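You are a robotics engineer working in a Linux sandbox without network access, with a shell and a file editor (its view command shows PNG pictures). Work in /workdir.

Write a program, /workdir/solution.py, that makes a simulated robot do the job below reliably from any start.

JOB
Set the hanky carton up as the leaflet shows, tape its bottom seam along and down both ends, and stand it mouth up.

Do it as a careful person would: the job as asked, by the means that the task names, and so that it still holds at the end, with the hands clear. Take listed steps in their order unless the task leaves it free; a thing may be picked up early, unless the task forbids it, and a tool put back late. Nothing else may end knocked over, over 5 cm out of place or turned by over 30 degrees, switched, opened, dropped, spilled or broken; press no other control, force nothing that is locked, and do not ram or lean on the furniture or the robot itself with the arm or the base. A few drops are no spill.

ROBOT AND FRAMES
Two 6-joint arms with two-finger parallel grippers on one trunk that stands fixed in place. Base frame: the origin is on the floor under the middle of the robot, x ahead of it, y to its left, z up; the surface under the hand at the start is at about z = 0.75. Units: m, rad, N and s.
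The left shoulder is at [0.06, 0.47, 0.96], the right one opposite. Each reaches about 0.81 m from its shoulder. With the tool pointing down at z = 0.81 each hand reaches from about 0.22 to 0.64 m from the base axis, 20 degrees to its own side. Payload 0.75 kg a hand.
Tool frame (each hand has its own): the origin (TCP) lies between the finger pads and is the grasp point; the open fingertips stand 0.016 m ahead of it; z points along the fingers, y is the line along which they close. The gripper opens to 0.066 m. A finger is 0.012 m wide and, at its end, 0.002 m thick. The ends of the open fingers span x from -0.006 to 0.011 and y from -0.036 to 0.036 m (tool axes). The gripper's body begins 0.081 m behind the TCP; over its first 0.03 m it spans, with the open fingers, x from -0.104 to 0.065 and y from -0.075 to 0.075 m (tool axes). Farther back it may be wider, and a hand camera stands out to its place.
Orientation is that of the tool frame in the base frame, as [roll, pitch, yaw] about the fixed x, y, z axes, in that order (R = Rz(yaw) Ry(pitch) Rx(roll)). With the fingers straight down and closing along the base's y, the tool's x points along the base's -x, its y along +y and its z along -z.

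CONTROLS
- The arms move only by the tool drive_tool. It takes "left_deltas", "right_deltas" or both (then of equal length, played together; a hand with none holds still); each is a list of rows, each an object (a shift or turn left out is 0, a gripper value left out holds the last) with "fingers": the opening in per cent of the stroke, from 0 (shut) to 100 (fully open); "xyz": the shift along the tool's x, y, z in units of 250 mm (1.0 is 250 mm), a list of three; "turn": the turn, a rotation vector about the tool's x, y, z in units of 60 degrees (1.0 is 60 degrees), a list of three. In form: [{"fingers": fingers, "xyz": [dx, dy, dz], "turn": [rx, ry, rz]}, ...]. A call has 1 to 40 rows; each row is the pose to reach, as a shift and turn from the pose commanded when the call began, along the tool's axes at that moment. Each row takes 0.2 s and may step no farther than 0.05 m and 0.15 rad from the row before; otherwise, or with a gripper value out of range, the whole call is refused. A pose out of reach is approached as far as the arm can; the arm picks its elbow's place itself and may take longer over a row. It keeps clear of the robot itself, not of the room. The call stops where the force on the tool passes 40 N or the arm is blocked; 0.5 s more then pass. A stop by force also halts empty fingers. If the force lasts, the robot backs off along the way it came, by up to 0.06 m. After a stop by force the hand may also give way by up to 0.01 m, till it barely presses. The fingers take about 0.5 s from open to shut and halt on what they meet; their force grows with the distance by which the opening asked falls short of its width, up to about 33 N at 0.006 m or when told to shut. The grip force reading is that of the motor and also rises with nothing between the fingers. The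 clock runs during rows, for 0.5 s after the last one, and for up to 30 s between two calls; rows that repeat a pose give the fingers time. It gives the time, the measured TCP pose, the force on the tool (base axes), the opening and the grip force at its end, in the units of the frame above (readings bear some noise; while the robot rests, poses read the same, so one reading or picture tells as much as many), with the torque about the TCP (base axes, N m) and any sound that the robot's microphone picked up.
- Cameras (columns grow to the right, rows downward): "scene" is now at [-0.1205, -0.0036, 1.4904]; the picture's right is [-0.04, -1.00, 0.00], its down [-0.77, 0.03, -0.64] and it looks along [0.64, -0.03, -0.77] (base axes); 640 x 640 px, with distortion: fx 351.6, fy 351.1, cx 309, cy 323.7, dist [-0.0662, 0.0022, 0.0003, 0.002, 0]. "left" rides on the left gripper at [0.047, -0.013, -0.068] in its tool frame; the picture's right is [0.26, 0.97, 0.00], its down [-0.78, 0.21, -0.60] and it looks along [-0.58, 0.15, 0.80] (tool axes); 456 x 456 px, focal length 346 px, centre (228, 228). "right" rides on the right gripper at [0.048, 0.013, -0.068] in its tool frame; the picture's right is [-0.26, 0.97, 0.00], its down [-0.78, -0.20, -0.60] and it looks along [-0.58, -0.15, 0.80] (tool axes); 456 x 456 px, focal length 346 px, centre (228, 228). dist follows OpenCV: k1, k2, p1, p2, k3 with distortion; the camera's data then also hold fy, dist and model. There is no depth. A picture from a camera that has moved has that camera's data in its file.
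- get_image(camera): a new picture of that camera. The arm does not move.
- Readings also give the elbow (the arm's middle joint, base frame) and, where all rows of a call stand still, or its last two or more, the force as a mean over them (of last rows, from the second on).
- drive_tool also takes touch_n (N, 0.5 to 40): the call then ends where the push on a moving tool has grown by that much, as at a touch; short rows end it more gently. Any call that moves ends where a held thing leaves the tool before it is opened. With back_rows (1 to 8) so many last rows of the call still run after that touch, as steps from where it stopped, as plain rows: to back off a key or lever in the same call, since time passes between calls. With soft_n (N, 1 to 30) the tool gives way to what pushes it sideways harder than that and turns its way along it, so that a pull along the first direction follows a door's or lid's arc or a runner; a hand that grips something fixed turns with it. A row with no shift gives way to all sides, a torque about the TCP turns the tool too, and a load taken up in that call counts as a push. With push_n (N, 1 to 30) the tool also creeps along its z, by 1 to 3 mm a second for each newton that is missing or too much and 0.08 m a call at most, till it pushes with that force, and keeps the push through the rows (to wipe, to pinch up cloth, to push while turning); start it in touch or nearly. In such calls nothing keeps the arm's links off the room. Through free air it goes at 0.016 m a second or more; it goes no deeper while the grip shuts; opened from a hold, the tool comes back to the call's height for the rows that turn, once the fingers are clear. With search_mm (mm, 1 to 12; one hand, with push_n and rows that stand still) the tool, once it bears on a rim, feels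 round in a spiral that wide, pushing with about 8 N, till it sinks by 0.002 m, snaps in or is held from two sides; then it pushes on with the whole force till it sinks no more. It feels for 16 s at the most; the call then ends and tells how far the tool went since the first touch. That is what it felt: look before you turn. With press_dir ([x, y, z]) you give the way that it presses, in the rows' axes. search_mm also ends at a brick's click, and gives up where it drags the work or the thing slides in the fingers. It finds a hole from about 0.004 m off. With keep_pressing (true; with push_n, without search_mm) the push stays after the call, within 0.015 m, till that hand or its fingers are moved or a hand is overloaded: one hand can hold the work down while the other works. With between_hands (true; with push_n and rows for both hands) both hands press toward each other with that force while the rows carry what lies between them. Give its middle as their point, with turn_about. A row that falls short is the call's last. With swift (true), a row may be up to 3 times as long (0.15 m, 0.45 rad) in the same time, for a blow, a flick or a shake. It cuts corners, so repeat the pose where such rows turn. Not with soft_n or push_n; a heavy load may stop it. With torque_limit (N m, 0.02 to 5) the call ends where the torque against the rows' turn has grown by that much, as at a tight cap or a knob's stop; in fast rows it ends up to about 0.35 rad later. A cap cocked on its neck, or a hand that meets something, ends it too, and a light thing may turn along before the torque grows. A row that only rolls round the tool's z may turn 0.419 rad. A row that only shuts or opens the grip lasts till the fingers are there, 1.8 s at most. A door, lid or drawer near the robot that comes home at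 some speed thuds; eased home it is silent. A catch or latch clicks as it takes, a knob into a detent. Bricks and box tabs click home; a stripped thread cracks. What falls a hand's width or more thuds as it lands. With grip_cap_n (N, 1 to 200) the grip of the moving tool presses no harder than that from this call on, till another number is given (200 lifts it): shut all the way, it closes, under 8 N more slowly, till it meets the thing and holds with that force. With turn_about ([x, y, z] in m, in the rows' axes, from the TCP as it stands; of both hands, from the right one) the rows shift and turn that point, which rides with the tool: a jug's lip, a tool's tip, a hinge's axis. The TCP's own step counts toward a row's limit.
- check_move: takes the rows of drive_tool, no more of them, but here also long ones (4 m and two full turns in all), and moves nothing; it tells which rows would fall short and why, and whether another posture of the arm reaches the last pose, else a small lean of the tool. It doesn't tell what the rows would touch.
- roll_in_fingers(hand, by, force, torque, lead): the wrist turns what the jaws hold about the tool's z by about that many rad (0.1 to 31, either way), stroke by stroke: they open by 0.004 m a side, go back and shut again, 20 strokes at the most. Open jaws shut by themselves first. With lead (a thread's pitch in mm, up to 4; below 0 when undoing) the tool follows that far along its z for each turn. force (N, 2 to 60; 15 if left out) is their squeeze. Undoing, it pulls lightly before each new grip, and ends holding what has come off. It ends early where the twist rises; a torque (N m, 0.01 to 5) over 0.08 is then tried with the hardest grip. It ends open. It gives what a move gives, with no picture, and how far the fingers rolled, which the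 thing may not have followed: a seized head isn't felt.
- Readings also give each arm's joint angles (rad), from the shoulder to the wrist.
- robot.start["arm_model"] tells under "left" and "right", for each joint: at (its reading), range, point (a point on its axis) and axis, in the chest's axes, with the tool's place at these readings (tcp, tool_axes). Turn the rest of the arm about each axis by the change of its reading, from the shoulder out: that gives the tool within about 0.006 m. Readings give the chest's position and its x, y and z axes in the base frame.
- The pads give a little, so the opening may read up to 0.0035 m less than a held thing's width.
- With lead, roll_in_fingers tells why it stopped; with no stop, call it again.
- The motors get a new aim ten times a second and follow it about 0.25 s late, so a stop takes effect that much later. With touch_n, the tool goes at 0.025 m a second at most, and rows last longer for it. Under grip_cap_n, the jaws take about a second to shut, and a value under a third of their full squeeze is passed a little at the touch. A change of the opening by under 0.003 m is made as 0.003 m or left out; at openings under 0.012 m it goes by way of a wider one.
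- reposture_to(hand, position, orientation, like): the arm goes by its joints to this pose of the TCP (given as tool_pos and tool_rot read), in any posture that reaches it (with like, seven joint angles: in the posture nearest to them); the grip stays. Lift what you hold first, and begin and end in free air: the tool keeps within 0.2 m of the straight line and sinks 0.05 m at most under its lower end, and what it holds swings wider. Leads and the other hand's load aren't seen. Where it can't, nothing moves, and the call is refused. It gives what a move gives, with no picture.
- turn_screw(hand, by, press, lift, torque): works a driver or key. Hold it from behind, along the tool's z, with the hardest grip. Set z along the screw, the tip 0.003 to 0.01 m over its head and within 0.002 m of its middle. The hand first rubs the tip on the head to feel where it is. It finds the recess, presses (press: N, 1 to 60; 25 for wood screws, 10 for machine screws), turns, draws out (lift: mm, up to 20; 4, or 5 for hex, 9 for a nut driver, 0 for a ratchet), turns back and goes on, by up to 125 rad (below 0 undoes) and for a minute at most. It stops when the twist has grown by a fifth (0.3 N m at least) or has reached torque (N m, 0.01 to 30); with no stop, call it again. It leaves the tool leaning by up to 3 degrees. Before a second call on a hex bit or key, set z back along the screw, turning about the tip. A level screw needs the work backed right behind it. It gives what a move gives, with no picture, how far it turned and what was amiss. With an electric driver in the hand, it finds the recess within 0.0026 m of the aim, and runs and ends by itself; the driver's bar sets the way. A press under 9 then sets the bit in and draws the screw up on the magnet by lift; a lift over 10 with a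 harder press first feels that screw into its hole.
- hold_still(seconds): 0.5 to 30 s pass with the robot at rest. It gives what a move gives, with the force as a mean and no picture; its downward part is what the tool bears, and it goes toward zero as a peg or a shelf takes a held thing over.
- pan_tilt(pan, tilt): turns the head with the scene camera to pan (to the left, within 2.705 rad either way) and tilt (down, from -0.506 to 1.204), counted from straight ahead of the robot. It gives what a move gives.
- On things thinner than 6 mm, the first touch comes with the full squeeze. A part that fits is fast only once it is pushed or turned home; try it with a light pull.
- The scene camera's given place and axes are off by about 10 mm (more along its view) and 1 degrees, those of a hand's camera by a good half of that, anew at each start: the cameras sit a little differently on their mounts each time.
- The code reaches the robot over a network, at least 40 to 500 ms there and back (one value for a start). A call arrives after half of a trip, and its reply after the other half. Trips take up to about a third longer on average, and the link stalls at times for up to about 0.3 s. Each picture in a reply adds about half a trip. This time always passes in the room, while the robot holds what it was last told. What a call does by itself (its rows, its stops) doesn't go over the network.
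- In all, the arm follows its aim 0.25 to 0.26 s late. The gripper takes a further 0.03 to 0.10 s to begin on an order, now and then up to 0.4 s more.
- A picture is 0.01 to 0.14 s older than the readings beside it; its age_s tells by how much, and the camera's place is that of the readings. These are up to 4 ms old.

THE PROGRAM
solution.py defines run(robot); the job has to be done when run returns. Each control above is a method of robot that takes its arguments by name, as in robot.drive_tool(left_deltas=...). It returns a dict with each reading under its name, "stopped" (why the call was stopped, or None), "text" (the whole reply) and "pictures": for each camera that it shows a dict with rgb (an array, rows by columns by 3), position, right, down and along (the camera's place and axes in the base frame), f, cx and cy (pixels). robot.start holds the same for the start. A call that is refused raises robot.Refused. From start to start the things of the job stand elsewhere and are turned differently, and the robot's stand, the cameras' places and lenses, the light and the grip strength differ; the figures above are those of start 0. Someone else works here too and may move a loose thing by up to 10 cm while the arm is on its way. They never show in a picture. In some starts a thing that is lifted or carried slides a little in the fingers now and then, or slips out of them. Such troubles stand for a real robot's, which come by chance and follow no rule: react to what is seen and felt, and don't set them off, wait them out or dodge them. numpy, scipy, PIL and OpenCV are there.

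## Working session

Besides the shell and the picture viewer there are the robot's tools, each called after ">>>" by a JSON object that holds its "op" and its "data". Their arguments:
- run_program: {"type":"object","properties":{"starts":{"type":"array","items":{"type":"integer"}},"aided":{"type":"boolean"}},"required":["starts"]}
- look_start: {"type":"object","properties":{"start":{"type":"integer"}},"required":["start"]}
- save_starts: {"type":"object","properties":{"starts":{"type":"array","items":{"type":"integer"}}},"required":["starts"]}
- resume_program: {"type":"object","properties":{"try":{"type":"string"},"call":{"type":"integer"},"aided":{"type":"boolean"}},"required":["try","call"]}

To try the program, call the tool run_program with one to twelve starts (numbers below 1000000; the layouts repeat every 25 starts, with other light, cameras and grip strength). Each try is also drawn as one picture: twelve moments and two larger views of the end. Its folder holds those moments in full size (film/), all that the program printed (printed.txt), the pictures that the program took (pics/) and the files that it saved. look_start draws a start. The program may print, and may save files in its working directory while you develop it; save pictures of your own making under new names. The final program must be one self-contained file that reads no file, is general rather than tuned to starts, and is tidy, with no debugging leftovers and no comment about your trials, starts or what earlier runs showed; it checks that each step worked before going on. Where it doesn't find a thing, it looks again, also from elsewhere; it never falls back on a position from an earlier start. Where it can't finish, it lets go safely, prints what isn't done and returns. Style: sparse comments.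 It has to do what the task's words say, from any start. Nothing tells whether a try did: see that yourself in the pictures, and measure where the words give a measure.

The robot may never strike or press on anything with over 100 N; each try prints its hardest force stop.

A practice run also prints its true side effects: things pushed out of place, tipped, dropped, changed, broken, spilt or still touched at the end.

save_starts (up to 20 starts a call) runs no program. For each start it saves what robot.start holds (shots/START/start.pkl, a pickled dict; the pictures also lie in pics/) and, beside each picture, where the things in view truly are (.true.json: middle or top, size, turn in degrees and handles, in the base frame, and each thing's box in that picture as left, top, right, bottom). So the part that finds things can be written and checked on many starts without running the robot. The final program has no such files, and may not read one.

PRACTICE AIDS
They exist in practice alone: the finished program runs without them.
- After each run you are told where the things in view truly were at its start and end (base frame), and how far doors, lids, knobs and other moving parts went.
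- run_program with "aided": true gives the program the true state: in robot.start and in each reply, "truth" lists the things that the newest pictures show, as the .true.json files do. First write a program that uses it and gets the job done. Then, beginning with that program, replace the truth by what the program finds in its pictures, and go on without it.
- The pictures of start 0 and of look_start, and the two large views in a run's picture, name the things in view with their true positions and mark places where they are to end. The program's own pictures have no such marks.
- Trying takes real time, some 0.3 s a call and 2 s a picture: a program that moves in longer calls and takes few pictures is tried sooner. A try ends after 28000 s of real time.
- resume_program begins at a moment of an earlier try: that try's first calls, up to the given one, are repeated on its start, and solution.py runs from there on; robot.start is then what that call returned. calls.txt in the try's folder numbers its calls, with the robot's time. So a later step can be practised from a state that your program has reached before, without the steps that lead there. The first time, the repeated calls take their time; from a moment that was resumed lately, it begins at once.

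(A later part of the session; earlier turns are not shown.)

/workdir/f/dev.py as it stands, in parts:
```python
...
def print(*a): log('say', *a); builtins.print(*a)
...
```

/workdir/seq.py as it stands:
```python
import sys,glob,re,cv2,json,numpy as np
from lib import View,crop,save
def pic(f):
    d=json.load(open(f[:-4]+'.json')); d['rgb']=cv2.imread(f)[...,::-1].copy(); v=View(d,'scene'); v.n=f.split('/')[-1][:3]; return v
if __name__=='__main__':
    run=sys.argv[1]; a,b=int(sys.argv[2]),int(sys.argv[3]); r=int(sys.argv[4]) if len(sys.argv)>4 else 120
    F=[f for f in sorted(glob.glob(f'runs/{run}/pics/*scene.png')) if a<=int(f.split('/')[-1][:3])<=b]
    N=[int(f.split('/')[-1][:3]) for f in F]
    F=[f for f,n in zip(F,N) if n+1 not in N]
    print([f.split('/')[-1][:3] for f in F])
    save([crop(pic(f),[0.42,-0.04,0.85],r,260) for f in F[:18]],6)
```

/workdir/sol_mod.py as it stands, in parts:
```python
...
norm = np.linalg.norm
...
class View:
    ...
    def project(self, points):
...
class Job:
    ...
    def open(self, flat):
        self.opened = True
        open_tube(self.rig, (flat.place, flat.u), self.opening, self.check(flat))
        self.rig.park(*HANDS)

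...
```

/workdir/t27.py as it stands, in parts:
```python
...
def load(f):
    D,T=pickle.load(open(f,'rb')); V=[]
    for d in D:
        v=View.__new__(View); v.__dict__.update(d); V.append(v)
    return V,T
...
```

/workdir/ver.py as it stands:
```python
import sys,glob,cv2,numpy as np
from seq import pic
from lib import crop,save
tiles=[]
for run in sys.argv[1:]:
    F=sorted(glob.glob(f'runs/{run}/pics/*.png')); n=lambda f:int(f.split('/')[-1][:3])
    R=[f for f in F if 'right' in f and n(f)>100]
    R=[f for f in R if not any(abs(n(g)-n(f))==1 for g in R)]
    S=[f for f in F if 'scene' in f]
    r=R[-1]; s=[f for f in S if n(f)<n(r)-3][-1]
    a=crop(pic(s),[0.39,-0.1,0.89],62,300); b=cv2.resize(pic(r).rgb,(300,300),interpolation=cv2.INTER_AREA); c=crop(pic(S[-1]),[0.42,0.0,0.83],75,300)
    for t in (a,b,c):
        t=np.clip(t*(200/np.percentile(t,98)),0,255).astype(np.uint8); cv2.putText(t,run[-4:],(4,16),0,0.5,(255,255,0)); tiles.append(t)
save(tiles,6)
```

View /workdir/v/a.png

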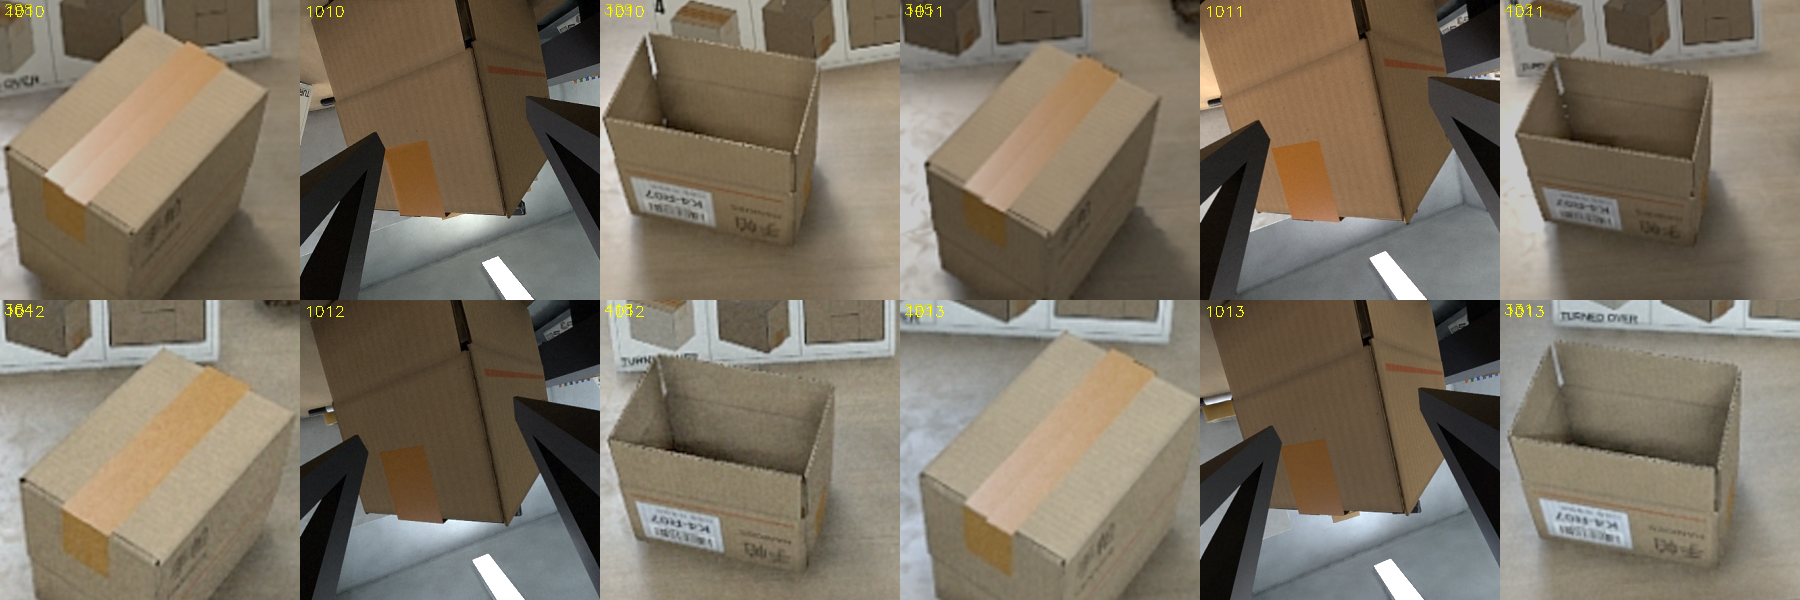

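```bash
cd /workdir && python3 seq.py 108_start1012 60 225 120
```

```text
['073', '078', '109', '114', '144', '148', '159', '163', '169', '185', '189', '208', '212', '225']
```

View /workdir/v/a.png

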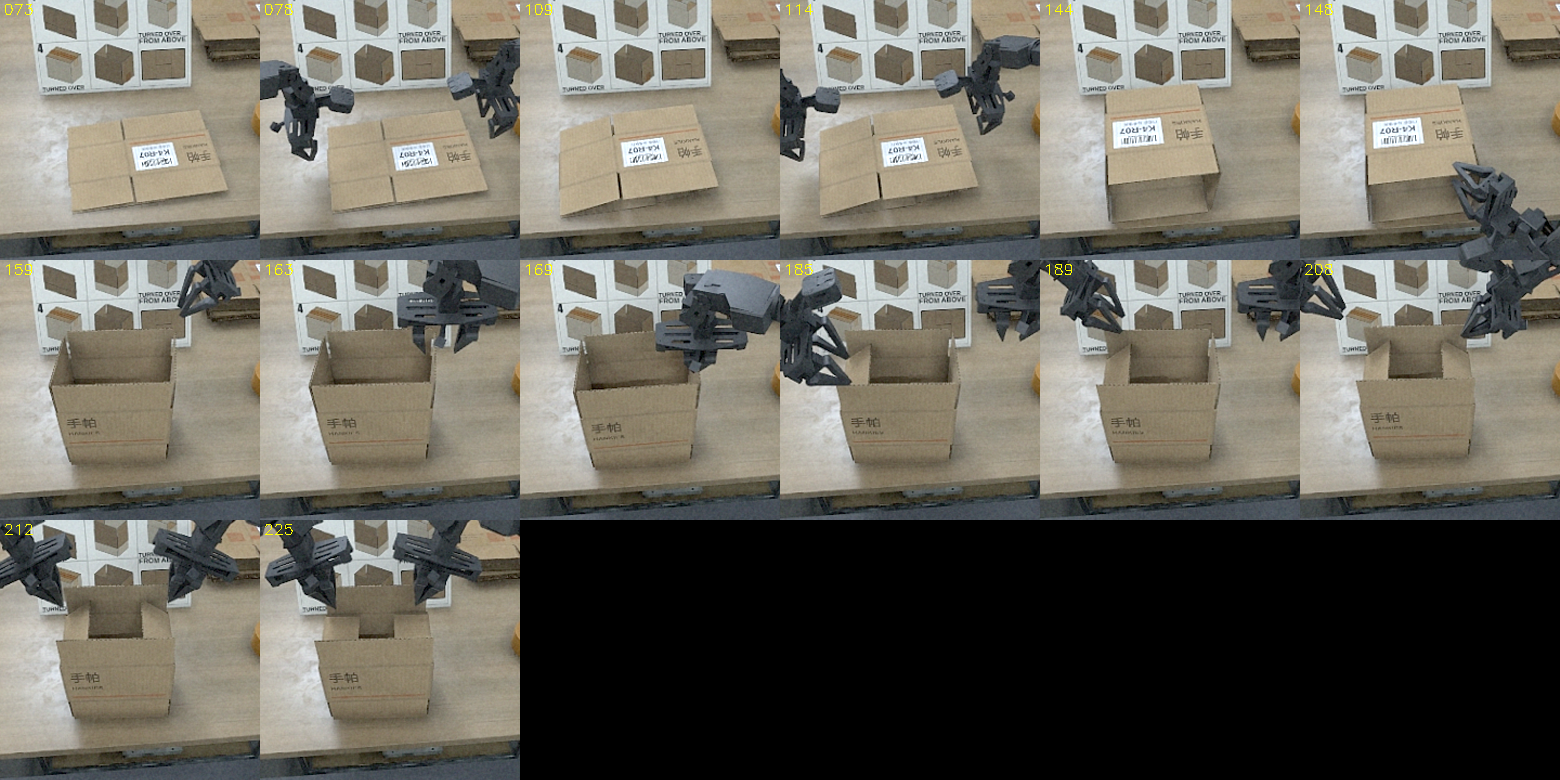

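```bash
cd /workdir && python3 - <<'E'
import glob,cv2,numpy as np
from seq import pic
best=[]
for f in sorted(glob.glob('runs/108_start1010/pics/0[0-4]*[tf][ht].png')+glob.glob('runs/108_start1010/pics/0[0-4]*left.png')):
    v=pic(f); c=np.array([0.714,-0.073,0.883]); uv=v.project(c[None])[0]
    if 90<uv[0]<366 and 90<uv[1]<366: best.append((np.linalg.norm(v.p-c),f))
best=sorted(set(best)); print(best[:4])
u=np.array([np.cos(np.radians(-81)),np.sin(np.radians(-81)),0]); n=np.cross([0,0,1],u); up=np.array([0,0,1.])*np.cos(0.3)+n*np.sin(0.3)
out=[]
for _,f in best[:2]:
    v=pic(f); a,b=np.meshgrid(np.linspace(-0.2,0.2,800),np.linspace(0.15,-0.15,600))
    uv=v.project(c+a[...,None]*u+b[...,None]*up).astype(np.float32)
    t=cv2.remap(v.rgb,uv[...,0],uv[...,1],cv2.INTER_CUBIC); out.append(np.clip(t*(230/np.percentile(t,97)),0,255).astype(np.uint8))
cv2.imwrite('v/a.png',np.hstack(out)[...,::-1])
E
```

```text
[(np.float64(0.5228501410538205), 'runs/108_start1010/pics/021_left.png'), (np.float64(0.5528183336323064), 'runs/108_start1010/pics/007_left.png'), (np.float64(0.5770490880332452), 'runs/108_start1010/pics/011_left.png'), (np.float64(0.6377990279076945), 'runs/108_start1010/pics/029_left.png')]
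```

View /workdir/v/a.png

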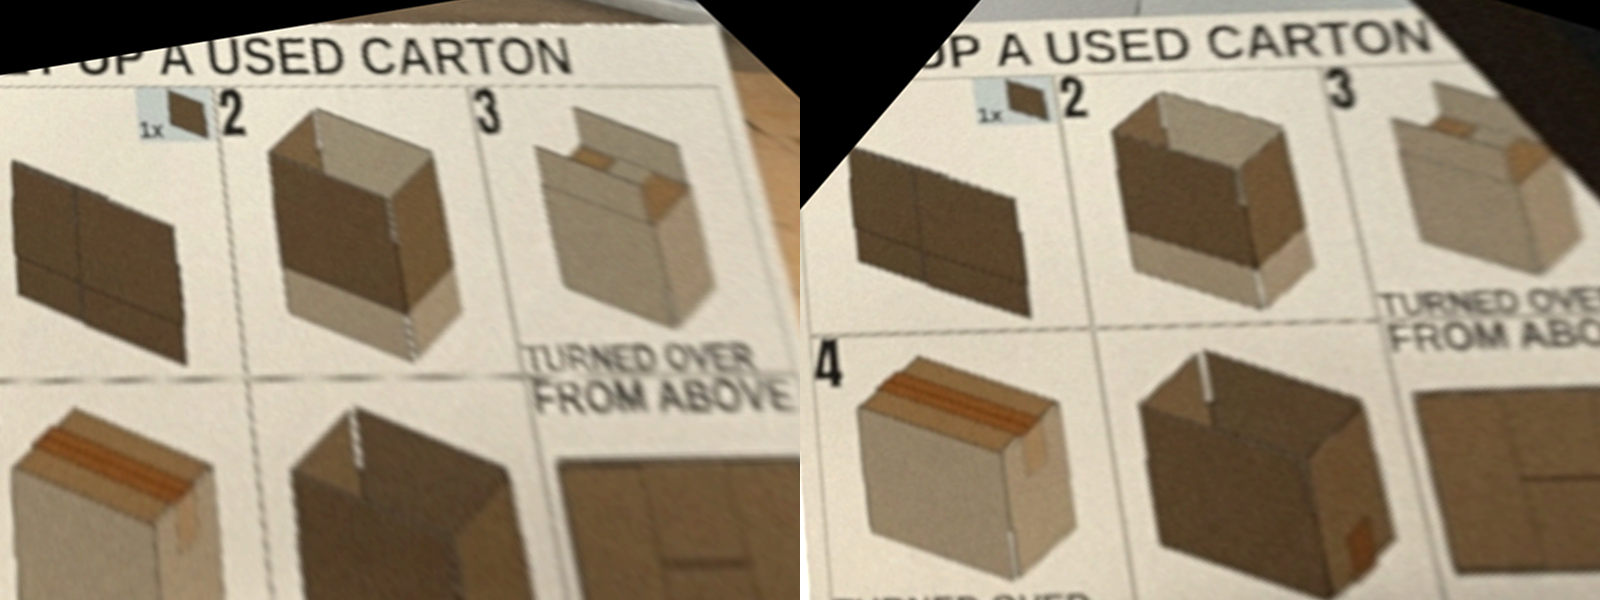

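>>> {"op": "run_program", "data": {"starts": [1014,1015,1016,1017,1018,1019]}}

```text
start 1014: the program ran to its end; ended at 846 s after 384 calls; force stops 0; side effects: none; picture: runs/109_start1014/film.png
truly, at the start (base frame, m): hanky carton middle [0.502, 0.092, 0.751], turned -91.0 degrees; hanky carton left bottom flap middle [0.416, 0.129, 0.757], turned to 0.0 degrees (shut 90.0, open 0.0); hanky carton front bottom flap middle [0.412, 0.094, 0.751], turned to 0.0 degrees (shut 90.0, open 0.0); hanky carton left wall middle [0.503, 0.127, 0.757], turned to 2.0 degrees (shut 90.0, open 0.0); hanky carton back bottom flap middle [0.408, -0.045, 0.76], turned to 0.0 degrees (shut 90.0, open 0.0); hanky carton left top flap middle [0.59, 0.125, 0.757], turned to 0.0 degrees (shut 90.0, open 0.0); hanky carton back wall middle [0.498, -0.048, 0.76], turned to 178.0 degrees (shut 90.0, open 0.0); hanky carton front top flap middle [0.592, 0.09, 0.751], turned to 0.0 degrees (shut 90.0, open 0.0); blue tape gun middle [0.542, -0.218, 0.779], turned 4.0 degrees; hanky carton back top flap middle [0.589, -0.05, 0.76], turned to 0.0 degrees (shut 90.0, open 0.0); marker pen middle [0.655, 0.425, 0.759], turned 7.0 degrees
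truly, at the end (base frame, m): hanky carton middle [0.506, 0.009, 0.806], turned -108.0 degrees; hanky carton left top flap middle [0.469, 0.131, 0.893], turned to 0.0 degrees (shut 90.0, open 0.0); hanky carton right top flap middle [0.405, -0.072, 0.893], turned to 0.9 degrees (shut 90.0, open 0.0); hanky carton back top flap middle [0.368, 0.049, 0.897], turned to -0.8 degrees (shut 90.0, open 0.0); hanky carton left wall middle [0.469, 0.131, 0.806], turned to 88.1 degrees (shut 90.0, open 0.0); blue tape gun middle [0.543, -0.219, 0.779], turned 3.0 degrees; hanky carton front top flap middle [0.503, 0.01, 0.897], turned to 5.4 degrees (shut 90.0, open 0.0); marker pen middle [0.655, 0.425, 0.759], turned 7.0 degrees; hanky carton right wall middle [0.404, -0.072, 0.806], turned to 88.1 degrees (shut 90.0, open 0.0); new tape roll middle [0.655, 0.515, 0.774], turned -90.0 degrees; hanky carton back wall middle [0.368, 0.049, 0.806], turned to 91.9 degrees (shut 90.0, open 0.0)
truly, parts that move: hanky carton left bottom flap turns from 90 (shut) to 0 (open) degrees: 0 at the start, 0 to 157.6 on the way, 89.9 at the end; hanky carton front bottom flap turns from 90 (shut) to 0 (open) degrees: 0 at the start, -1.5 to 90.4 on the way, 90.2 at the end; hanky carton left wall turns from 90 (shut) to 0 (open) degrees: 2 at the start, 2 to 135 on the way, 88.1 at the end; hanky carton back bottom flap turns from 90 (shut) to 0 (open) degrees: 0 at the start, -4.8 to 90.4 on the way, 90.2 at the end; hanky carton left top flap turns from 90 (shut) to 0 (open) degrees: 0 at the start, 0 to 0 on the way, 0 at the end; hanky carton back wall turns from 90 (shut) to 0 (open) degrees: 178 at the start, 45 to 178 on the way, 91.9 at the end; hanky carton front top flap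 turns from 90 (shut) to 0 (open) degrees: 0 at the start, -0.2 to 18.3 on the way, 5.4 at the end; hanky carton back top flap turns from 90 (shut) to 0 (open) degrees: 0 at the start, -2.8 to 1.8 on the way, -0.8 at the end
The carton is set up, taped and stands mouth up.

start 1015: the program ran to its end; ended at 1123 s after 484 calls; force stops 1, the hardest at 40 N; side effects: none; picture: runs/109_start1015/film.png
truly, at the start (base frame, m): hanky carton middle [0.414, 0.004, 0.751], turned -3.0 degrees; hanky carton left top flap middle [0.383, 0.092, 0.757], turned to 0.0 degrees (shut 90.0, open 0.0); hanky carton front top flap middle [0.418, 0.094, 0.751], turned to 0.0 degrees (shut 90.0, open 0.0); hanky carton left bottom flap middle [0.375, -0.082, 0.757], turned to 0.0 degrees (shut 90.0, open 0.0); hanky carton front bottom flap middle [0.41, -0.087, 0.751], turned to 0.0 degrees (shut 90.0, open 0.0); hanky carton left wall middle [0.379, 0.005, 0.757], turned to 2.0 degrees (shut 90.0, open 0.0); hanky carton back top flap middle [0.558, 0.088, 0.76], turned to 0.0 degrees (shut 90.0, open 0.0); blue tape gun middle [0.473, -0.308, 0.779], turned 12.0 degrees; hanky carton back bottom flap middle [0.55, -0.093, 0.76], turned to 0.0 degrees (shut 90.0, open 0.0); hanky carton back wall middle [0.554, -0.002, 0.76], turned to 178.0 degrees (shut 90.0, open 0.0); marker pen middle [0.605, 0.375, 0.759], turned 7.0 degrees; new tape roll middle [0.605, 0.465, 0.774], turned -90.0 degrees
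truly, at the end (base frame, m): hanky carton middle [0.49, 0.015, 0.806], turned -107.0 degrees; hanky carton left top flap middle [0.452, 0.135, 0.893], turned to 0.2 degrees (shut 90.0, open 0.0); blue tape gun middle [0.478, -0.307, 0.779], turned 8.0 degrees; hanky carton right top flap middle [0.389, -0.068, 0.893], turned to -0.0 degrees (shut 90.0, open 0.0); hanky carton left wall middle [0.452, 0.135, 0.806], turned to 87.2 degrees (shut 90.0, open 0.0); hanky carton back top flap middle [0.351, 0.052, 0.897], turned to -0.6 degrees (shut 90.0, open 0.0); new tape roll middle [0.605, 0.465, 0.774], turned -90.0 degrees; marker pen middle [0.605, 0.375, 0.759], turned 7.0 degrees; hanky carton front top flap middle [0.486, 0.017, 0.897], turned to 6.7 degrees (shut 90.0, open 0.0); hanky carton right wall middle [0.388, -0.068, 0.806], turned to 87.2 degrees (shut 90.0, open 0.0)
truly, parts that move: hanky carton left top flap turns from 90 (shut) to 0 (open) degrees: 0 at the start, 0 to 0.5 on the way, 0.2 at the end; hanky carton front top flap turns from 90 (shut) to 0 (open) degrees: 0 at the start, -0.1 to 18 on the way, 6.7 at the end; hanky carton left bottom flap turns from 90 (shut) to 0 (open) degrees: 0 at the start, 0 to 157.7 on the way, 91 at the end; hanky carton front bottom flap turns from 90 (shut) to 0 (open) degrees: 0 at the start, -1 to 91.2 on the way, 90.2 at the end; hanky carton left wall turns from 90 (shut) to 0 (open) degrees: 2 at the start, 2 to 135 on the way, 87.2 at the end; hanky carton back top flap turns from 90 (shut) to 0 (open) degrees: 0 at the start, -3.8 to 2.5 on the way, -0.6 at the end; hanky carton back bottom flap turns from 90 (shut) to 0 (open) degrees: 0 at the start, -4.5 to 90.8 on the way, 90.2 at the end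; hanky carton back wall turns from 90 (shut) to 0 (open) degrees: 178 at the start, 45 to 178 on the way, 92.8 at the end
Looking again, since stopped in row 5 (right hand): the force on the tool passed its limit at 40 N (the readings are from after the stop); the commanded pose is now the measured one.
The carton is set up, taped and stands mouth up.

start 1016: the program ran to its end; ended at 569 s after 300 calls; force stops 0; side effects: none; picture: runs/109_start1016/film.png
truly, at the start (base frame, m): hanky carton middle [0.422, -0.068, 0.751], turned -104.0 degrees; hanky carton left bottom flap middle [0.346, -0.013, 0.757], turned to 0.0 degrees (shut 90.0, open 0.0); hanky carton left wall middle [0.43, -0.034, 0.757], turned to 2.0 degrees (shut 90.0, open 0.0); marker pen middle [0.555, 0.225, 0.759], turned 7.0 degrees; hanky carton front bottom flap middle [0.334, -0.047, 0.751], turned to 0.0 degrees (shut 90.0, open 0.0); hanky carton back wall middle [0.389, -0.204, 0.76], turned to 178.0 degrees (shut 90.0, open 0.0); hanky carton back top flap middle [0.477, -0.225, 0.76], turned to 0.0 degrees (shut 90.0, open 0.0); hanky carton left top flap middle [0.515, -0.054, 0.757], turned to 0.0 degrees (shut 90.0, open 0.0); new tape roll middle [0.555, 0.315, 0.774], turned -90.0 degrees; hanky carton back bottom flap middle [0.301, -0.183, 0.76], turned to 0.0 degrees (shut 90.0, open 0.0); hanky carton front top flap middle [0.51, -0.089, 0.751], turned to 0.0 degrees (shut 90.0, open 0.0); blue tape gun middle [0.439, -0.485, 0.779], turned 0.0 degrees; carton leaflet middle [0.73, -0.16, 0.883], turned -90.0 degrees
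truly, at the end (base frame, m): hanky carton middle [0.481, 0.007, 0.806], turned -108.0 degrees; hanky carton left top flap middle [0.445, 0.128, 0.893], turned to -0.0 degrees (shut 90.0, open 0.0); hanky carton right top flap middle [0.379, -0.074, 0.893], turned to -0.0 degrees (shut 90.0, open 0.0); blue tape gun middle [0.441, -0.48, 0.779], turned 3.0 degrees; new tape roll middle [0.555, 0.315, 0.774], turned -90.0 degrees; hanky carton left wall middle [0.445, 0.128, 0.806], turned to 87.9 degrees (shut 90.0, open 0.0); hanky carton back top flap middle [0.344, 0.047, 0.897], turned to 0.3 degrees (shut 90.0, open 0.0); marker pen middle [0.555, 0.225, 0.759], turned 7.0 degrees; hanky carton front top flap middle [0.48, 0.007, 0.897], turned to 1.0 degrees (shut 90.0, open 0.0); hanky carton right wall middle [0.379, -0.074, 0.806], turned to 87.9 degrees (shut 90.0, open 0.0)
truly, parts that move: hanky carton left bottom flap turns from 90 (shut) to 0 (open) degrees: 0 at the start, 0 to 158 on the way, 89.9 at the end; hanky carton left wall turns from 90 (shut) to 0 (open) degrees: 2 at the start, 2 to 135 on the way, 87.9 at the end; hanky carton front bottom flap turns from 90 (shut) to 0 (open) degrees: 0 at the start, -1.5 to 90.7 on the way, 90.3 at the end; hanky carton back wall turns from 90 (shut) to 0 (open) degrees: 178 at the start, 45 to 178 on the way, 92.1 at the end; hanky carton back top flap turns from 90 (shut) to 0 (open) degrees: 0 at the start, -5.2 to 2.5 on the way, 0.3 at the end; hanky carton left top flap turns from 90 (shut) to 0 (open) degrees: 0 at the start, 0 to 0 on the way, -0 at the end; hanky carton back bottom flap turns from 90 (shut) to 0 (open) degrees: 0 at the start, -4.6 to 90.5 on the way, 90.2 at the end; hanky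 carton front top flap turns from 90 (shut) to 0 (open) degrees: 0 at the start, -0.9 to 12.2 on the way, 1 at the end
The carton is set up, taped and stands mouth up.

start 1017: the program ran to its end; ended at 781 s after 331 calls; force stops 0; side effects: none; picture: runs/109_start1017/film.png
truly, at the start (base frame, m): hanky carton middle [0.453, -0.065, 0.751], turned 78.0 degrees; hanky carton back top flap middle [0.393, 0.091, 0.76], turned to 0.0 degrees (shut 90.0, open 0.0); hanky carton back wall middle [0.481, 0.072, 0.76], turned to 178.0 degrees (shut 90.0, open 0.0); hanky carton front top flap middle [0.364, -0.046, 0.751], turned to 0.0 degrees (shut 90.0, open 0.0); hanky carton left top flap middle [0.36, -0.081, 0.757], turned to 0.0 degrees (shut 90.0, open 0.0); hanky carton left wall middle [0.445, -0.099, 0.757], turned to 2.0 degrees (shut 90.0, open 0.0); hanky carton back bottom flap middle [0.57, 0.053, 0.76], turned to 0.0 degrees (shut 90.0, open 0.0); hanky carton left bottom flap middle [0.531, -0.117, 0.757], turned to 0.0 degrees (shut 90.0, open 0.0); hanky carton front bottom flap middle [0.541, -0.084, 0.751], turned to 0.0 degrees (shut 90.0, open 0.0); marker pen middle [0.655, 0.225, 0.759], turned 7.0 degrees; blue tape gun middle [0.539, -0.448, 0.779], turned -18.0 degrees; new tape roll middle [0.655, 0.315, 0.774], turned -90.0 degrees
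truly, at the end (base frame, m): hanky carton middle [0.507, 0.002, 0.806], turned -109.0 degrees; hanky carton left top flap middle [0.474, 0.123, 0.893], turned to 0.3 degrees (shut 90.0, open 0.0); hanky carton right top flap middle [0.403, -0.077, 0.893], turned to 0.9 degrees (shut 90.0, open 0.0); blue tape gun middle [0.54, -0.45, 0.779], turned -19.0 degrees; hanky carton back top flap middle [0.37, 0.044, 0.897], turned to 0.1 degrees (shut 90.0, open 0.0); hanky carton left wall middle [0.474, 0.124, 0.806], turned to 87.8 degrees (shut 90.0, open 0.0); new tape roll middle [0.655, 0.315, 0.774], turned -90.0 degrees; hanky carton front top flap middle [0.505, 0.002, 0.897], turned to 2.6 degrees (shut 90.0, open 0.0); hanky carton right wall middle [0.403, -0.078, 0.806], turned to 87.8 degrees (shut 90.0, open 0.0); marker pen middle [0.655, 0.225, 0.759], turned 7.0 degrees; hanky carton back wall middle [0.37, 0.044, 0.806], turned to 92.2 degrees (shut 90.0, open 0.0)
truly, parts that move: hanky carton back top flap turns from 90 (shut) to 0 (open) degrees: 0 at the start, -3.5 to 2.6 on the way, 0.1 at the end; hanky carton back wall turns from 90 (shut) to 0 (open) degrees: 178 at the start, 45 to 178 on the way, 92.2 at the end; hanky carton front top flap turns from 90 (shut) to 0 (open) degrees: 0 at the start, -0.1 to 15.5 on the way, 2.6 at the end; hanky carton left top flap turns from 90 (shut) to 0 (open) degrees: 0 at the start, 0 to 0.5 on the way, 0.3 at the end; hanky carton left wall turns from 90 (shut) to 0 (open) degrees: 2 at the start, 2 to 135 on the way, 87.8 at the end; hanky carton back bottom flap turns from 90 (shut) to 0 (open) degrees: 0 at the start, -3.8 to 90.4 on the way, 90.3 at the end; hanky carton left bottom flap turns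 from 90 (shut) to 0 (open) degrees: 0 at the start, 0 to 157.9 on the way, 90 at the end; hanky carton front bottom flap turns from 90 (shut) to 0 (open) degrees: 0 at the start, -0.9 to 90.5 on the way, 90.3 at the end
The carton is set up, taped and stands mouth up.

start 1018: the program ran to its end; ended at 596 s after 316 calls; force stops 0; side effects: none; picture: runs/109_start1018/film.png
truly, at the start (base frame, m): hanky carton middle [0.472, -0.097, 0.751], turned -87.0 degrees; hanky carton left bottom flap middle [0.383, -0.067, 0.757], turned to 0.0 degrees (shut 90.0, open 0.0); hanky carton front bottom flap middle [0.381, -0.102, 0.751], turned to 0.0 degrees (shut 90.0, open 0.0); hanky carton left wall middle [0.47, -0.062, 0.757], turned to 2.0 degrees (shut 90.0, open 0.0); blue tape gun middle [0.544, -0.442, 0.779], turned -14.0 degrees; hanky carton left top flap middle [0.557, -0.058, 0.757], turned to 0.0 degrees (shut 90.0, open 0.0); hanky carton back bottom flap middle [0.389, -0.242, 0.76], turned to 0.0 degrees (shut 90.0, open 0.0); hanky carton back wall middle [0.479, -0.237, 0.76], turned to 178.0 degrees (shut 90.0, open 0.0); hanky carton front top flap middle [0.562, -0.092, 0.751], turned to 0.0 degrees (shut 90.0, open 0.0); hanky carton back top flap middle [0.569, -0.232, 0.76], turned to 0.0 degrees (shut 90.0, open 0.0); marker pen middle [0.655, 0.225, 0.759], turned 7.0 degrees; new tape roll middle [0.655, 0.315, 0.774], turned -90.0 degrees
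truly, at the end (base frame, m): hanky carton middle [0.508, 0.003, 0.806], turned -109.0 degrees; hanky carton left top flap middle [0.474, 0.126, 0.893], turned to 0.0 degrees (shut 90.0, open 0.0); hanky carton right top flap middle [0.406, -0.076, 0.893], turned to -0.0 degrees (shut 90.0, open 0.0); hanky carton back top flap middle [0.371, 0.047, 0.897], turned to -0.6 degrees (shut 90.0, open 0.0); blue tape gun middle [0.548, -0.442, 0.779], turned -15.0 degrees; hanky carton left wall middle [0.474, 0.126, 0.806], turned to 89.3 degrees (shut 90.0, open 0.0); new tape roll middle [0.655, 0.315, 0.774], turned -90.0 degrees; hanky carton front top flap middle [0.507, 0.003, 0.897], turned to 0.7 degrees (shut 90.0, open 0.0); hanky carton right wall middle [0.406, -0.076, 0.806], turned to 89.3 degrees (shut 90.0, open 0.0); hanky carton back wall middle [0.372, 0.047, 0.806], turned to 90.7 degrees (shut 90.0, open 0.0)
truly, parts that move: hanky carton left bottom flap turns from 90 (shut) to 0 (open) degrees: 0 at the start, 0 to 157.8 on the way, 90 at the end; hanky carton front bottom flap turns from 90 (shut) to 0 (open) degrees: 0 at the start, -1.4 to 90.4 on the way, 90.3 at the end; hanky carton left wall turns from 90 (shut) to 0 (open) degrees: 2 at the start, 2 to 135 on the way, 89.3 at the end; hanky carton left top flap turns from 90 (shut) to 0 (open) degrees: 0 at the start, 0 to 0 on the way, 0 at the end; hanky carton back bottom flap turns from 90 (shut) to 0 (open) degrees: 0 at the start, -4.2 to 90.5 on the way, 90.3 at the end; hanky carton back wall turns from 90 (shut) to 0 (open) degrees: 178 at the start, 45 to 178 on the way, 90.7 at the end; hanky carton front top flap turns from 90 (shut) to 0 (open) degrees: 0 at the start,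 0 to 11 on the way, 0.7 at the end; hanky carton back top flap turns from 90 (shut) to 0 (open) degrees: 0 at the start, -5.5 to 2.4 on the way, -0.6 at the end
The carton is set up, taped and stands mouth up.

start 1019: the program ran to its end; ended at 567 s after 302 calls; force stops 0; side effects: none; picture: runs/109_start1019/film.png
truly, at the start (base frame, m): hanky carton middle [0.407, -0.072, 0.751], turned -74.0 degrees; hanky carton back bottom flap middle [0.359, -0.231, 0.76], turned to 0.0 degrees (shut 90.0, open 0.0); hanky carton back wall middle [0.446, -0.206, 0.76], turned to 178.0 degrees (shut 90.0, open 0.0); hanky carton front bottom flap middle [0.32, -0.097, 0.751], turned to 0.0 degrees (shut 90.0, open 0.0); hanky carton left wall middle [0.397, -0.038, 0.757], turned to 2.0 degrees (shut 90.0, open 0.0); hanky carton left bottom flap middle [0.314, -0.062, 0.757], turned to 0.0 degrees (shut 90.0, open 0.0); hanky carton left top flap middle [0.481, -0.014, 0.757], turned to 0.0 degrees (shut 90.0, open 0.0); hanky carton back top flap middle [0.533, -0.181, 0.76], turned to 0.0 degrees (shut 90.0, open 0.0); hanky carton front top flap middle [0.494, -0.046, 0.751], turned to 0.0 degrees (shut 90.0, open 0.0); marker pen middle [0.605, 0.225, 0.759], turned 7.0 degrees; blue tape gun middle [0.506, -0.526, 0.779], turned 15.0 degrees; new tape roll middle [0.605, 0.315, 0.774], turned -90.0 degrees
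truly, at the end (base frame, m): hanky carton middle [0.478, 0.007, 0.806], turned -108.0 degrees; hanky carton left top flap middle [0.441, 0.129, 0.893], turned to -0.0 degrees (shut 90.0, open 0.0); hanky carton right top flap middle [0.377, -0.074, 0.893], turned to 0.0 degrees (shut 90.0, open 0.0); hanky carton left wall middle [0.441, 0.129, 0.806], turned to 88.6 degrees (shut 90.0, open 0.0); hanky carton back top flap middle [0.34, 0.048, 0.897], turned to -0.2 degrees (shut 90.0, open 0.0); new tape roll middle [0.605, 0.315, 0.774], turned -90.0 degrees; blue tape gun middle [0.508, -0.529, 0.779], turned 16.0 degrees; hanky carton front top flap middle [0.477, 0.008, 0.897], turned to 1.3 degrees (shut 90.0, open 0.0); marker pen middle [0.605, 0.225, 0.759], turned 7.0 degrees; hanky carton right wall middle [0.377, -0.074, 0.806], turned to 88.6 degrees (shut 90.0, open 0.0)
truly, parts that move: hanky carton back bottom flap turns from 90 (shut) to 0 (open) degrees: 0 at the start, -3.9 to 90.4 on the way, 90.3 at the end; hanky carton back wall turns from 90 (shut) to 0 (open) degrees: 178 at the start, 45 to 178 on the way, 91.4 at the end; hanky carton front bottom flap turns from 90 (shut) to 0 (open) degrees: 0 at the start, -1.7 to 90.4 on the way, 90.3 at the end; hanky carton left wall turns from 90 (shut) to 0 (open) degrees: 2 at the start, 2 to 135 on the way, 88.6 at the end; hanky carton left bottom flap turns from 90 (shut) to 0 (open) degrees: 0 at the start, 0 to 157.9 on the way, 90 at the end; hanky carton left top flap turns from 90 (shut) to 0 (open) degrees: 0 at the start, 0 to 0 on the way, -0 at the end; hanky carton back top flap turns from 90 (shut) to 0 (open) degrees: 0 at the start, -4.9 to 2.8 on the way, -0.2 at the end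; hanky carton front top flap turns from 90 (shut) to 0 (open) degrees: 0 at the start, 0 to 10.5 on the way, 1.3 at the end
The carton is set up, taped and stands mouth up.
```

```bash
cd /workdir && rm -rf f_old9 && cp -r f f_old9 && python3 ver.py 109_start101{4,5,6,7,8,9}; grep -n reposture runs/109_start1015/calls.txt | head
```

```text
308:308 713.0 s reposture_to
317:317 738.3 s reposture_to
321:321 744.5 s reposture_to
322:322 745.5 s reposture_to
348:348 805.5 s reposture_to
```

View /workdir/v/a.png

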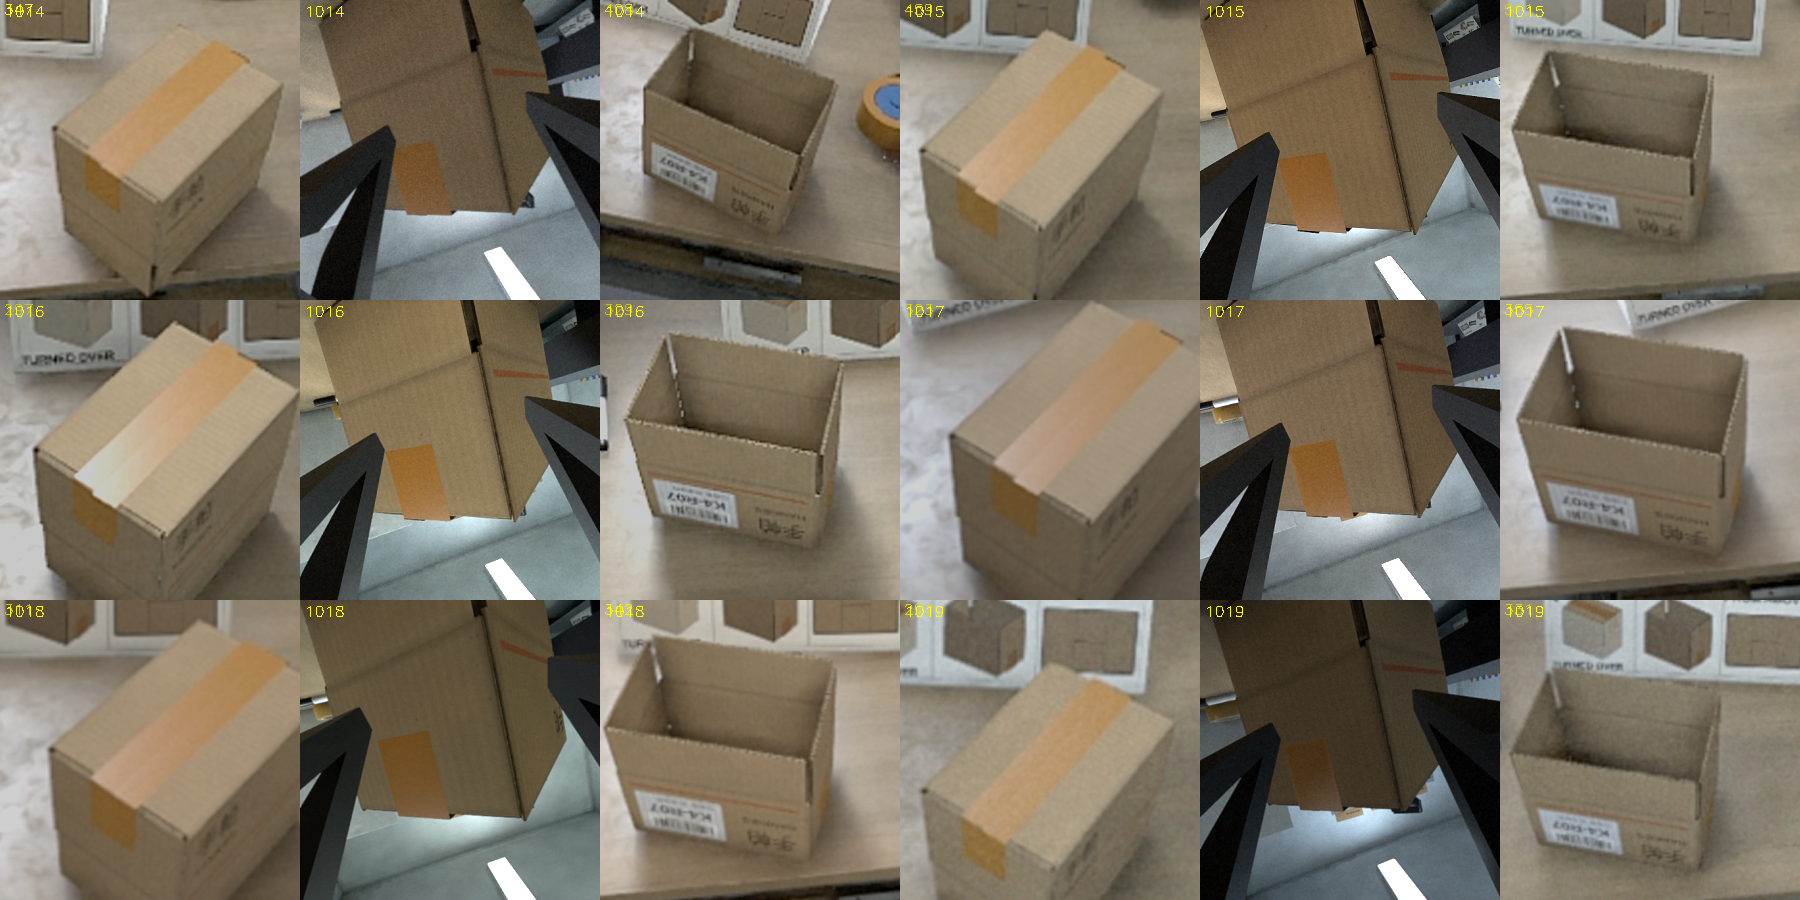

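```bash
cd /workdir && sed -n 278,352p runs/109_start1015/calls.txt | awk '{printf "%s %s %s; ",$1,$2,substr($4,1,4)}'; echo; python3 seq.py 109_start1015 285 480 130
```

```text
278 661.2 driv; 279 663.3 driv; 280 665.3 driv; 281 667.1 driv; 282 668.9 driv; 283 672.2 driv; 284 673.6 driv; 285 675.4 driv; 286 677.0 driv; 287 678.5 driv; 288 679.9 driv; 289 681.1 driv; 290 682.3 driv; 291 683.5 driv; 292 684.7 driv; 293 685.9 driv; 294 687.1 driv; 295 688.5 driv; 296 690.0 driv; 297 692.1 driv; 298 695.1 driv; 299 696.0 driv; 300 697.6 driv; 301 701.6 driv; 302 703.5 driv; 303 705.0 driv; 304 707.4 driv; 305 708.4 driv; 306 710.4 driv; 307 711.9 driv; 308 713.0 repo; 309 717.6 driv; 310 722.3 driv; 311 724.1 driv; 312 725.3 driv; 313 727.8 driv; 314 729.1 driv; 315 731.4 driv; 316 737.2 driv; 317 738.3 repo; 318 739.8 driv; 319 741.9 driv; 320 743.5 driv; 321 744.5 repo; 322 745.5 repo; 323 745.8 get_; 324 746.3 get_; 325 746.8 get_; 326 765.7 driv; 327 766.0 get_; 328 766.5 get_; 329 766.9 get_; 330 775.8 driv; 331 776.9 driv; 332 778.5 driv; 333 779.5 driv; 334 781.4 driv; 335 782.8 driv; 336 784.2 driv; 337 785.3 driv; 338 787.1 driv; 339 788.2 driv; 340 789.6 driv; 341 791.0 driv; 342 792.4 driv; 343 796.7 driv; 344 797.0 get_; 345 797.4 get_; 346 797.9 get_; 347 804.4 driv; 348 805.5 repo; 349 808.8 driv; 350 809.1 get_; 351 809.6 get_; 352 810.1 get_; 
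['350', '354', '371', '377', '387', '391', '399', '459', '463']
```

View /workdir/v/a.png

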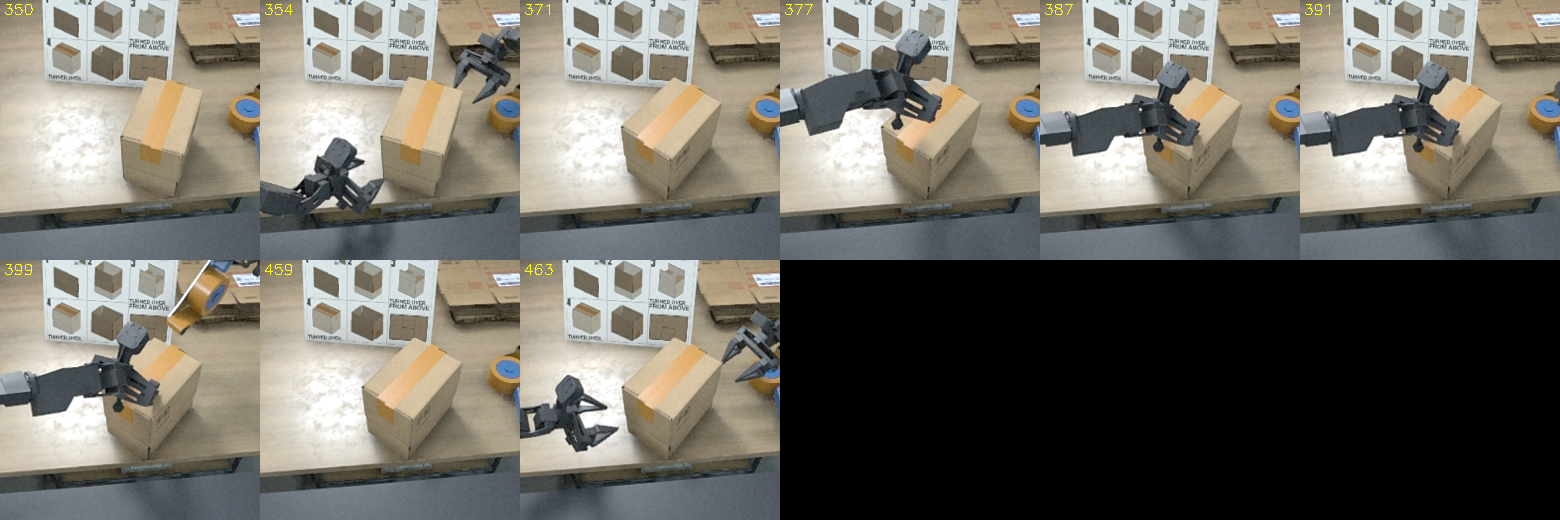

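```bash
cd /workdir && cat > t32.py <<'E'
import glob,pickle,re,numpy as np
np.set_printoptions(precision=2,suppress=True,linewidth=200)
for d in sorted(glob.glob('runs/080*')+glob.glob('runs/08[1-6]*')+glob.glob('runs/092*')):
    try: R=pickle.load(open(d+'/rec.pkl','rb'))
    except Exception: continue
    R=[r for r in R if 0.015<r[1]['right_width']<0.03 and r[1]['right_tool_pos'][2]>0.9]
    N=[r for r in R if r[1]['right_joint angles'][0]>1.4]; F=[r for r in R if r[1]['right_joint angles'][0]<0.3 and r[1]['right_joint angles'][4]>1 and r[1]['right_tool_pos'][0]>0.45]
    if not N or not F: continue
    n=min(N,key=lambda r:r[1]['right_joint angles'][3]); f=min(F,key=lambda r:r[1]['right_joint angles'][3])
    held=re.findall(r'held (\[.*?\] \[.*?\])',open(d+'/log.txt').read())
    print(d[5:],'far',np.array(f[1]['right_joint angles'])[[1,3]],'near',np.array(n[1]['right_joint angles'])[[1,3]],f"z{n[1]['right_tool_pos'][2]:.2f} Fmax {max(np.linalg.norm(r[1]['right_force']) for r in N):.0f}",held[:1])
E
python3 t32.py | tail -32
```

```text
080_start102 far [0.7  1.06] near [0.82 0.43] z1.10 Fmax 13 ['[0 0 1] [-2.1 20.1  0.9]']
080_start106 far [0.7  1.07] near [0.65 0.75] z1.10 Fmax 12 ['[1 -0 1] [-0.8 19.5  0.1]']
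080_start107 far [0.63 1.21] near [0.73 0.91] z1.05 Fmax 12 ['[1 -0 -2] [-1.4 14.3  0.6]']
080_start110 far [0.78 0.9 ] near [0.65 0.74] z1.11 Fmax 14 ['[-1 0 3] [-1.6 20.5  0.8]']
080_start114 far [0.78 0.9 ] near [0.76 0.53] z1.10 Fmax 15 ['[0 0 -2] [-1.6 20.5  0.6]']
080_start115 far [0.35 1.37] near [0.46 1.17] z1.10 Fmax 11 ['[7 0 -0] [-1.4  2.4 -0.1]']
080_start117 far [0.73 1.07] near [0.53 1.04] z1.11 Fmax 13 ['[-0 1 2] [-2.2 11.1  0.5]']
080_start118 far [0.77 0.91] near [0.6  0.83] z1.10 Fmax 13 ['[4 -0 -2] [-1.7 20.1  0.8]']
080_start119 far [0.57 1.36] near [0.53 1.07] z1.10 Fmax 13 ['[-5 1 -0] [-1.9  6.9  0.2]']
081_start106 far [0.71 1.05] near [0.64 0.76] z1.10 Fmax 14 ['[1 -0 1] [-0.8 19.5  0. ]']
086_start106 far [0.8  1.04] near [1.   0.65] z1.00 Fmax 15 ['[1 -0 1] [-0.8 19.5  0.1]']
092_start120 far [0.36 1.33] near [0.4 1.3] z1.10 Fmax 11 ['[-1 -0 -3] [-1.3  0.3  0.2]']
092_start121 far [0.93 0.77] near [0.69 0.64] z1.10 Fmax 15 ['[-3 0 -1] [-2.4 24.   1.3]']
092_start122 far [0.86 0.91] near [1.03 0.6 ] z1.01 Fmax 16 ['[1 0 1] [-1.5 20.5  0.7]']
092_start123 far [0.31 1.42] near [0.76 1.19] z0.99 Fmax 12 ['[2 0 0] [-1.7 -1.1  0.1]']
092_start124 far [0.33 1.39] near [0.77 1.16] z1.02 Fmax 13 ['[0 0 -1] [-1.8  1.3  0.3]']
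092_start127 far [0.35 1.37] near [0.74 1.23] z1.00 Fmax 11 ['[4 0 -2] [-1.3 -1.9  0.2]']
092_start130 far [0.37 1.34] near [0.74 1.22] z1.01 Fmax 12 ['[-0 -0 -0] [-1.7  0.6  0. ]']
092_start132 far [0.84 1.05] near [0.97 0.72] z1.00 Fmax 14 ['[2 1 3] [-2.6 18.   1.3]']
092_start140 far [0.89 0.86] near [0.6  0.85] z1.10 Fmax 15 ['[2 0 4] [-1.3 17.6  0.1]']
092_start142 far [0.92 0.84] near [0.93 0.81] z1.02 Fmax 14 ['[-1 0 -1] [-1.6 19.9  0.5]']
```

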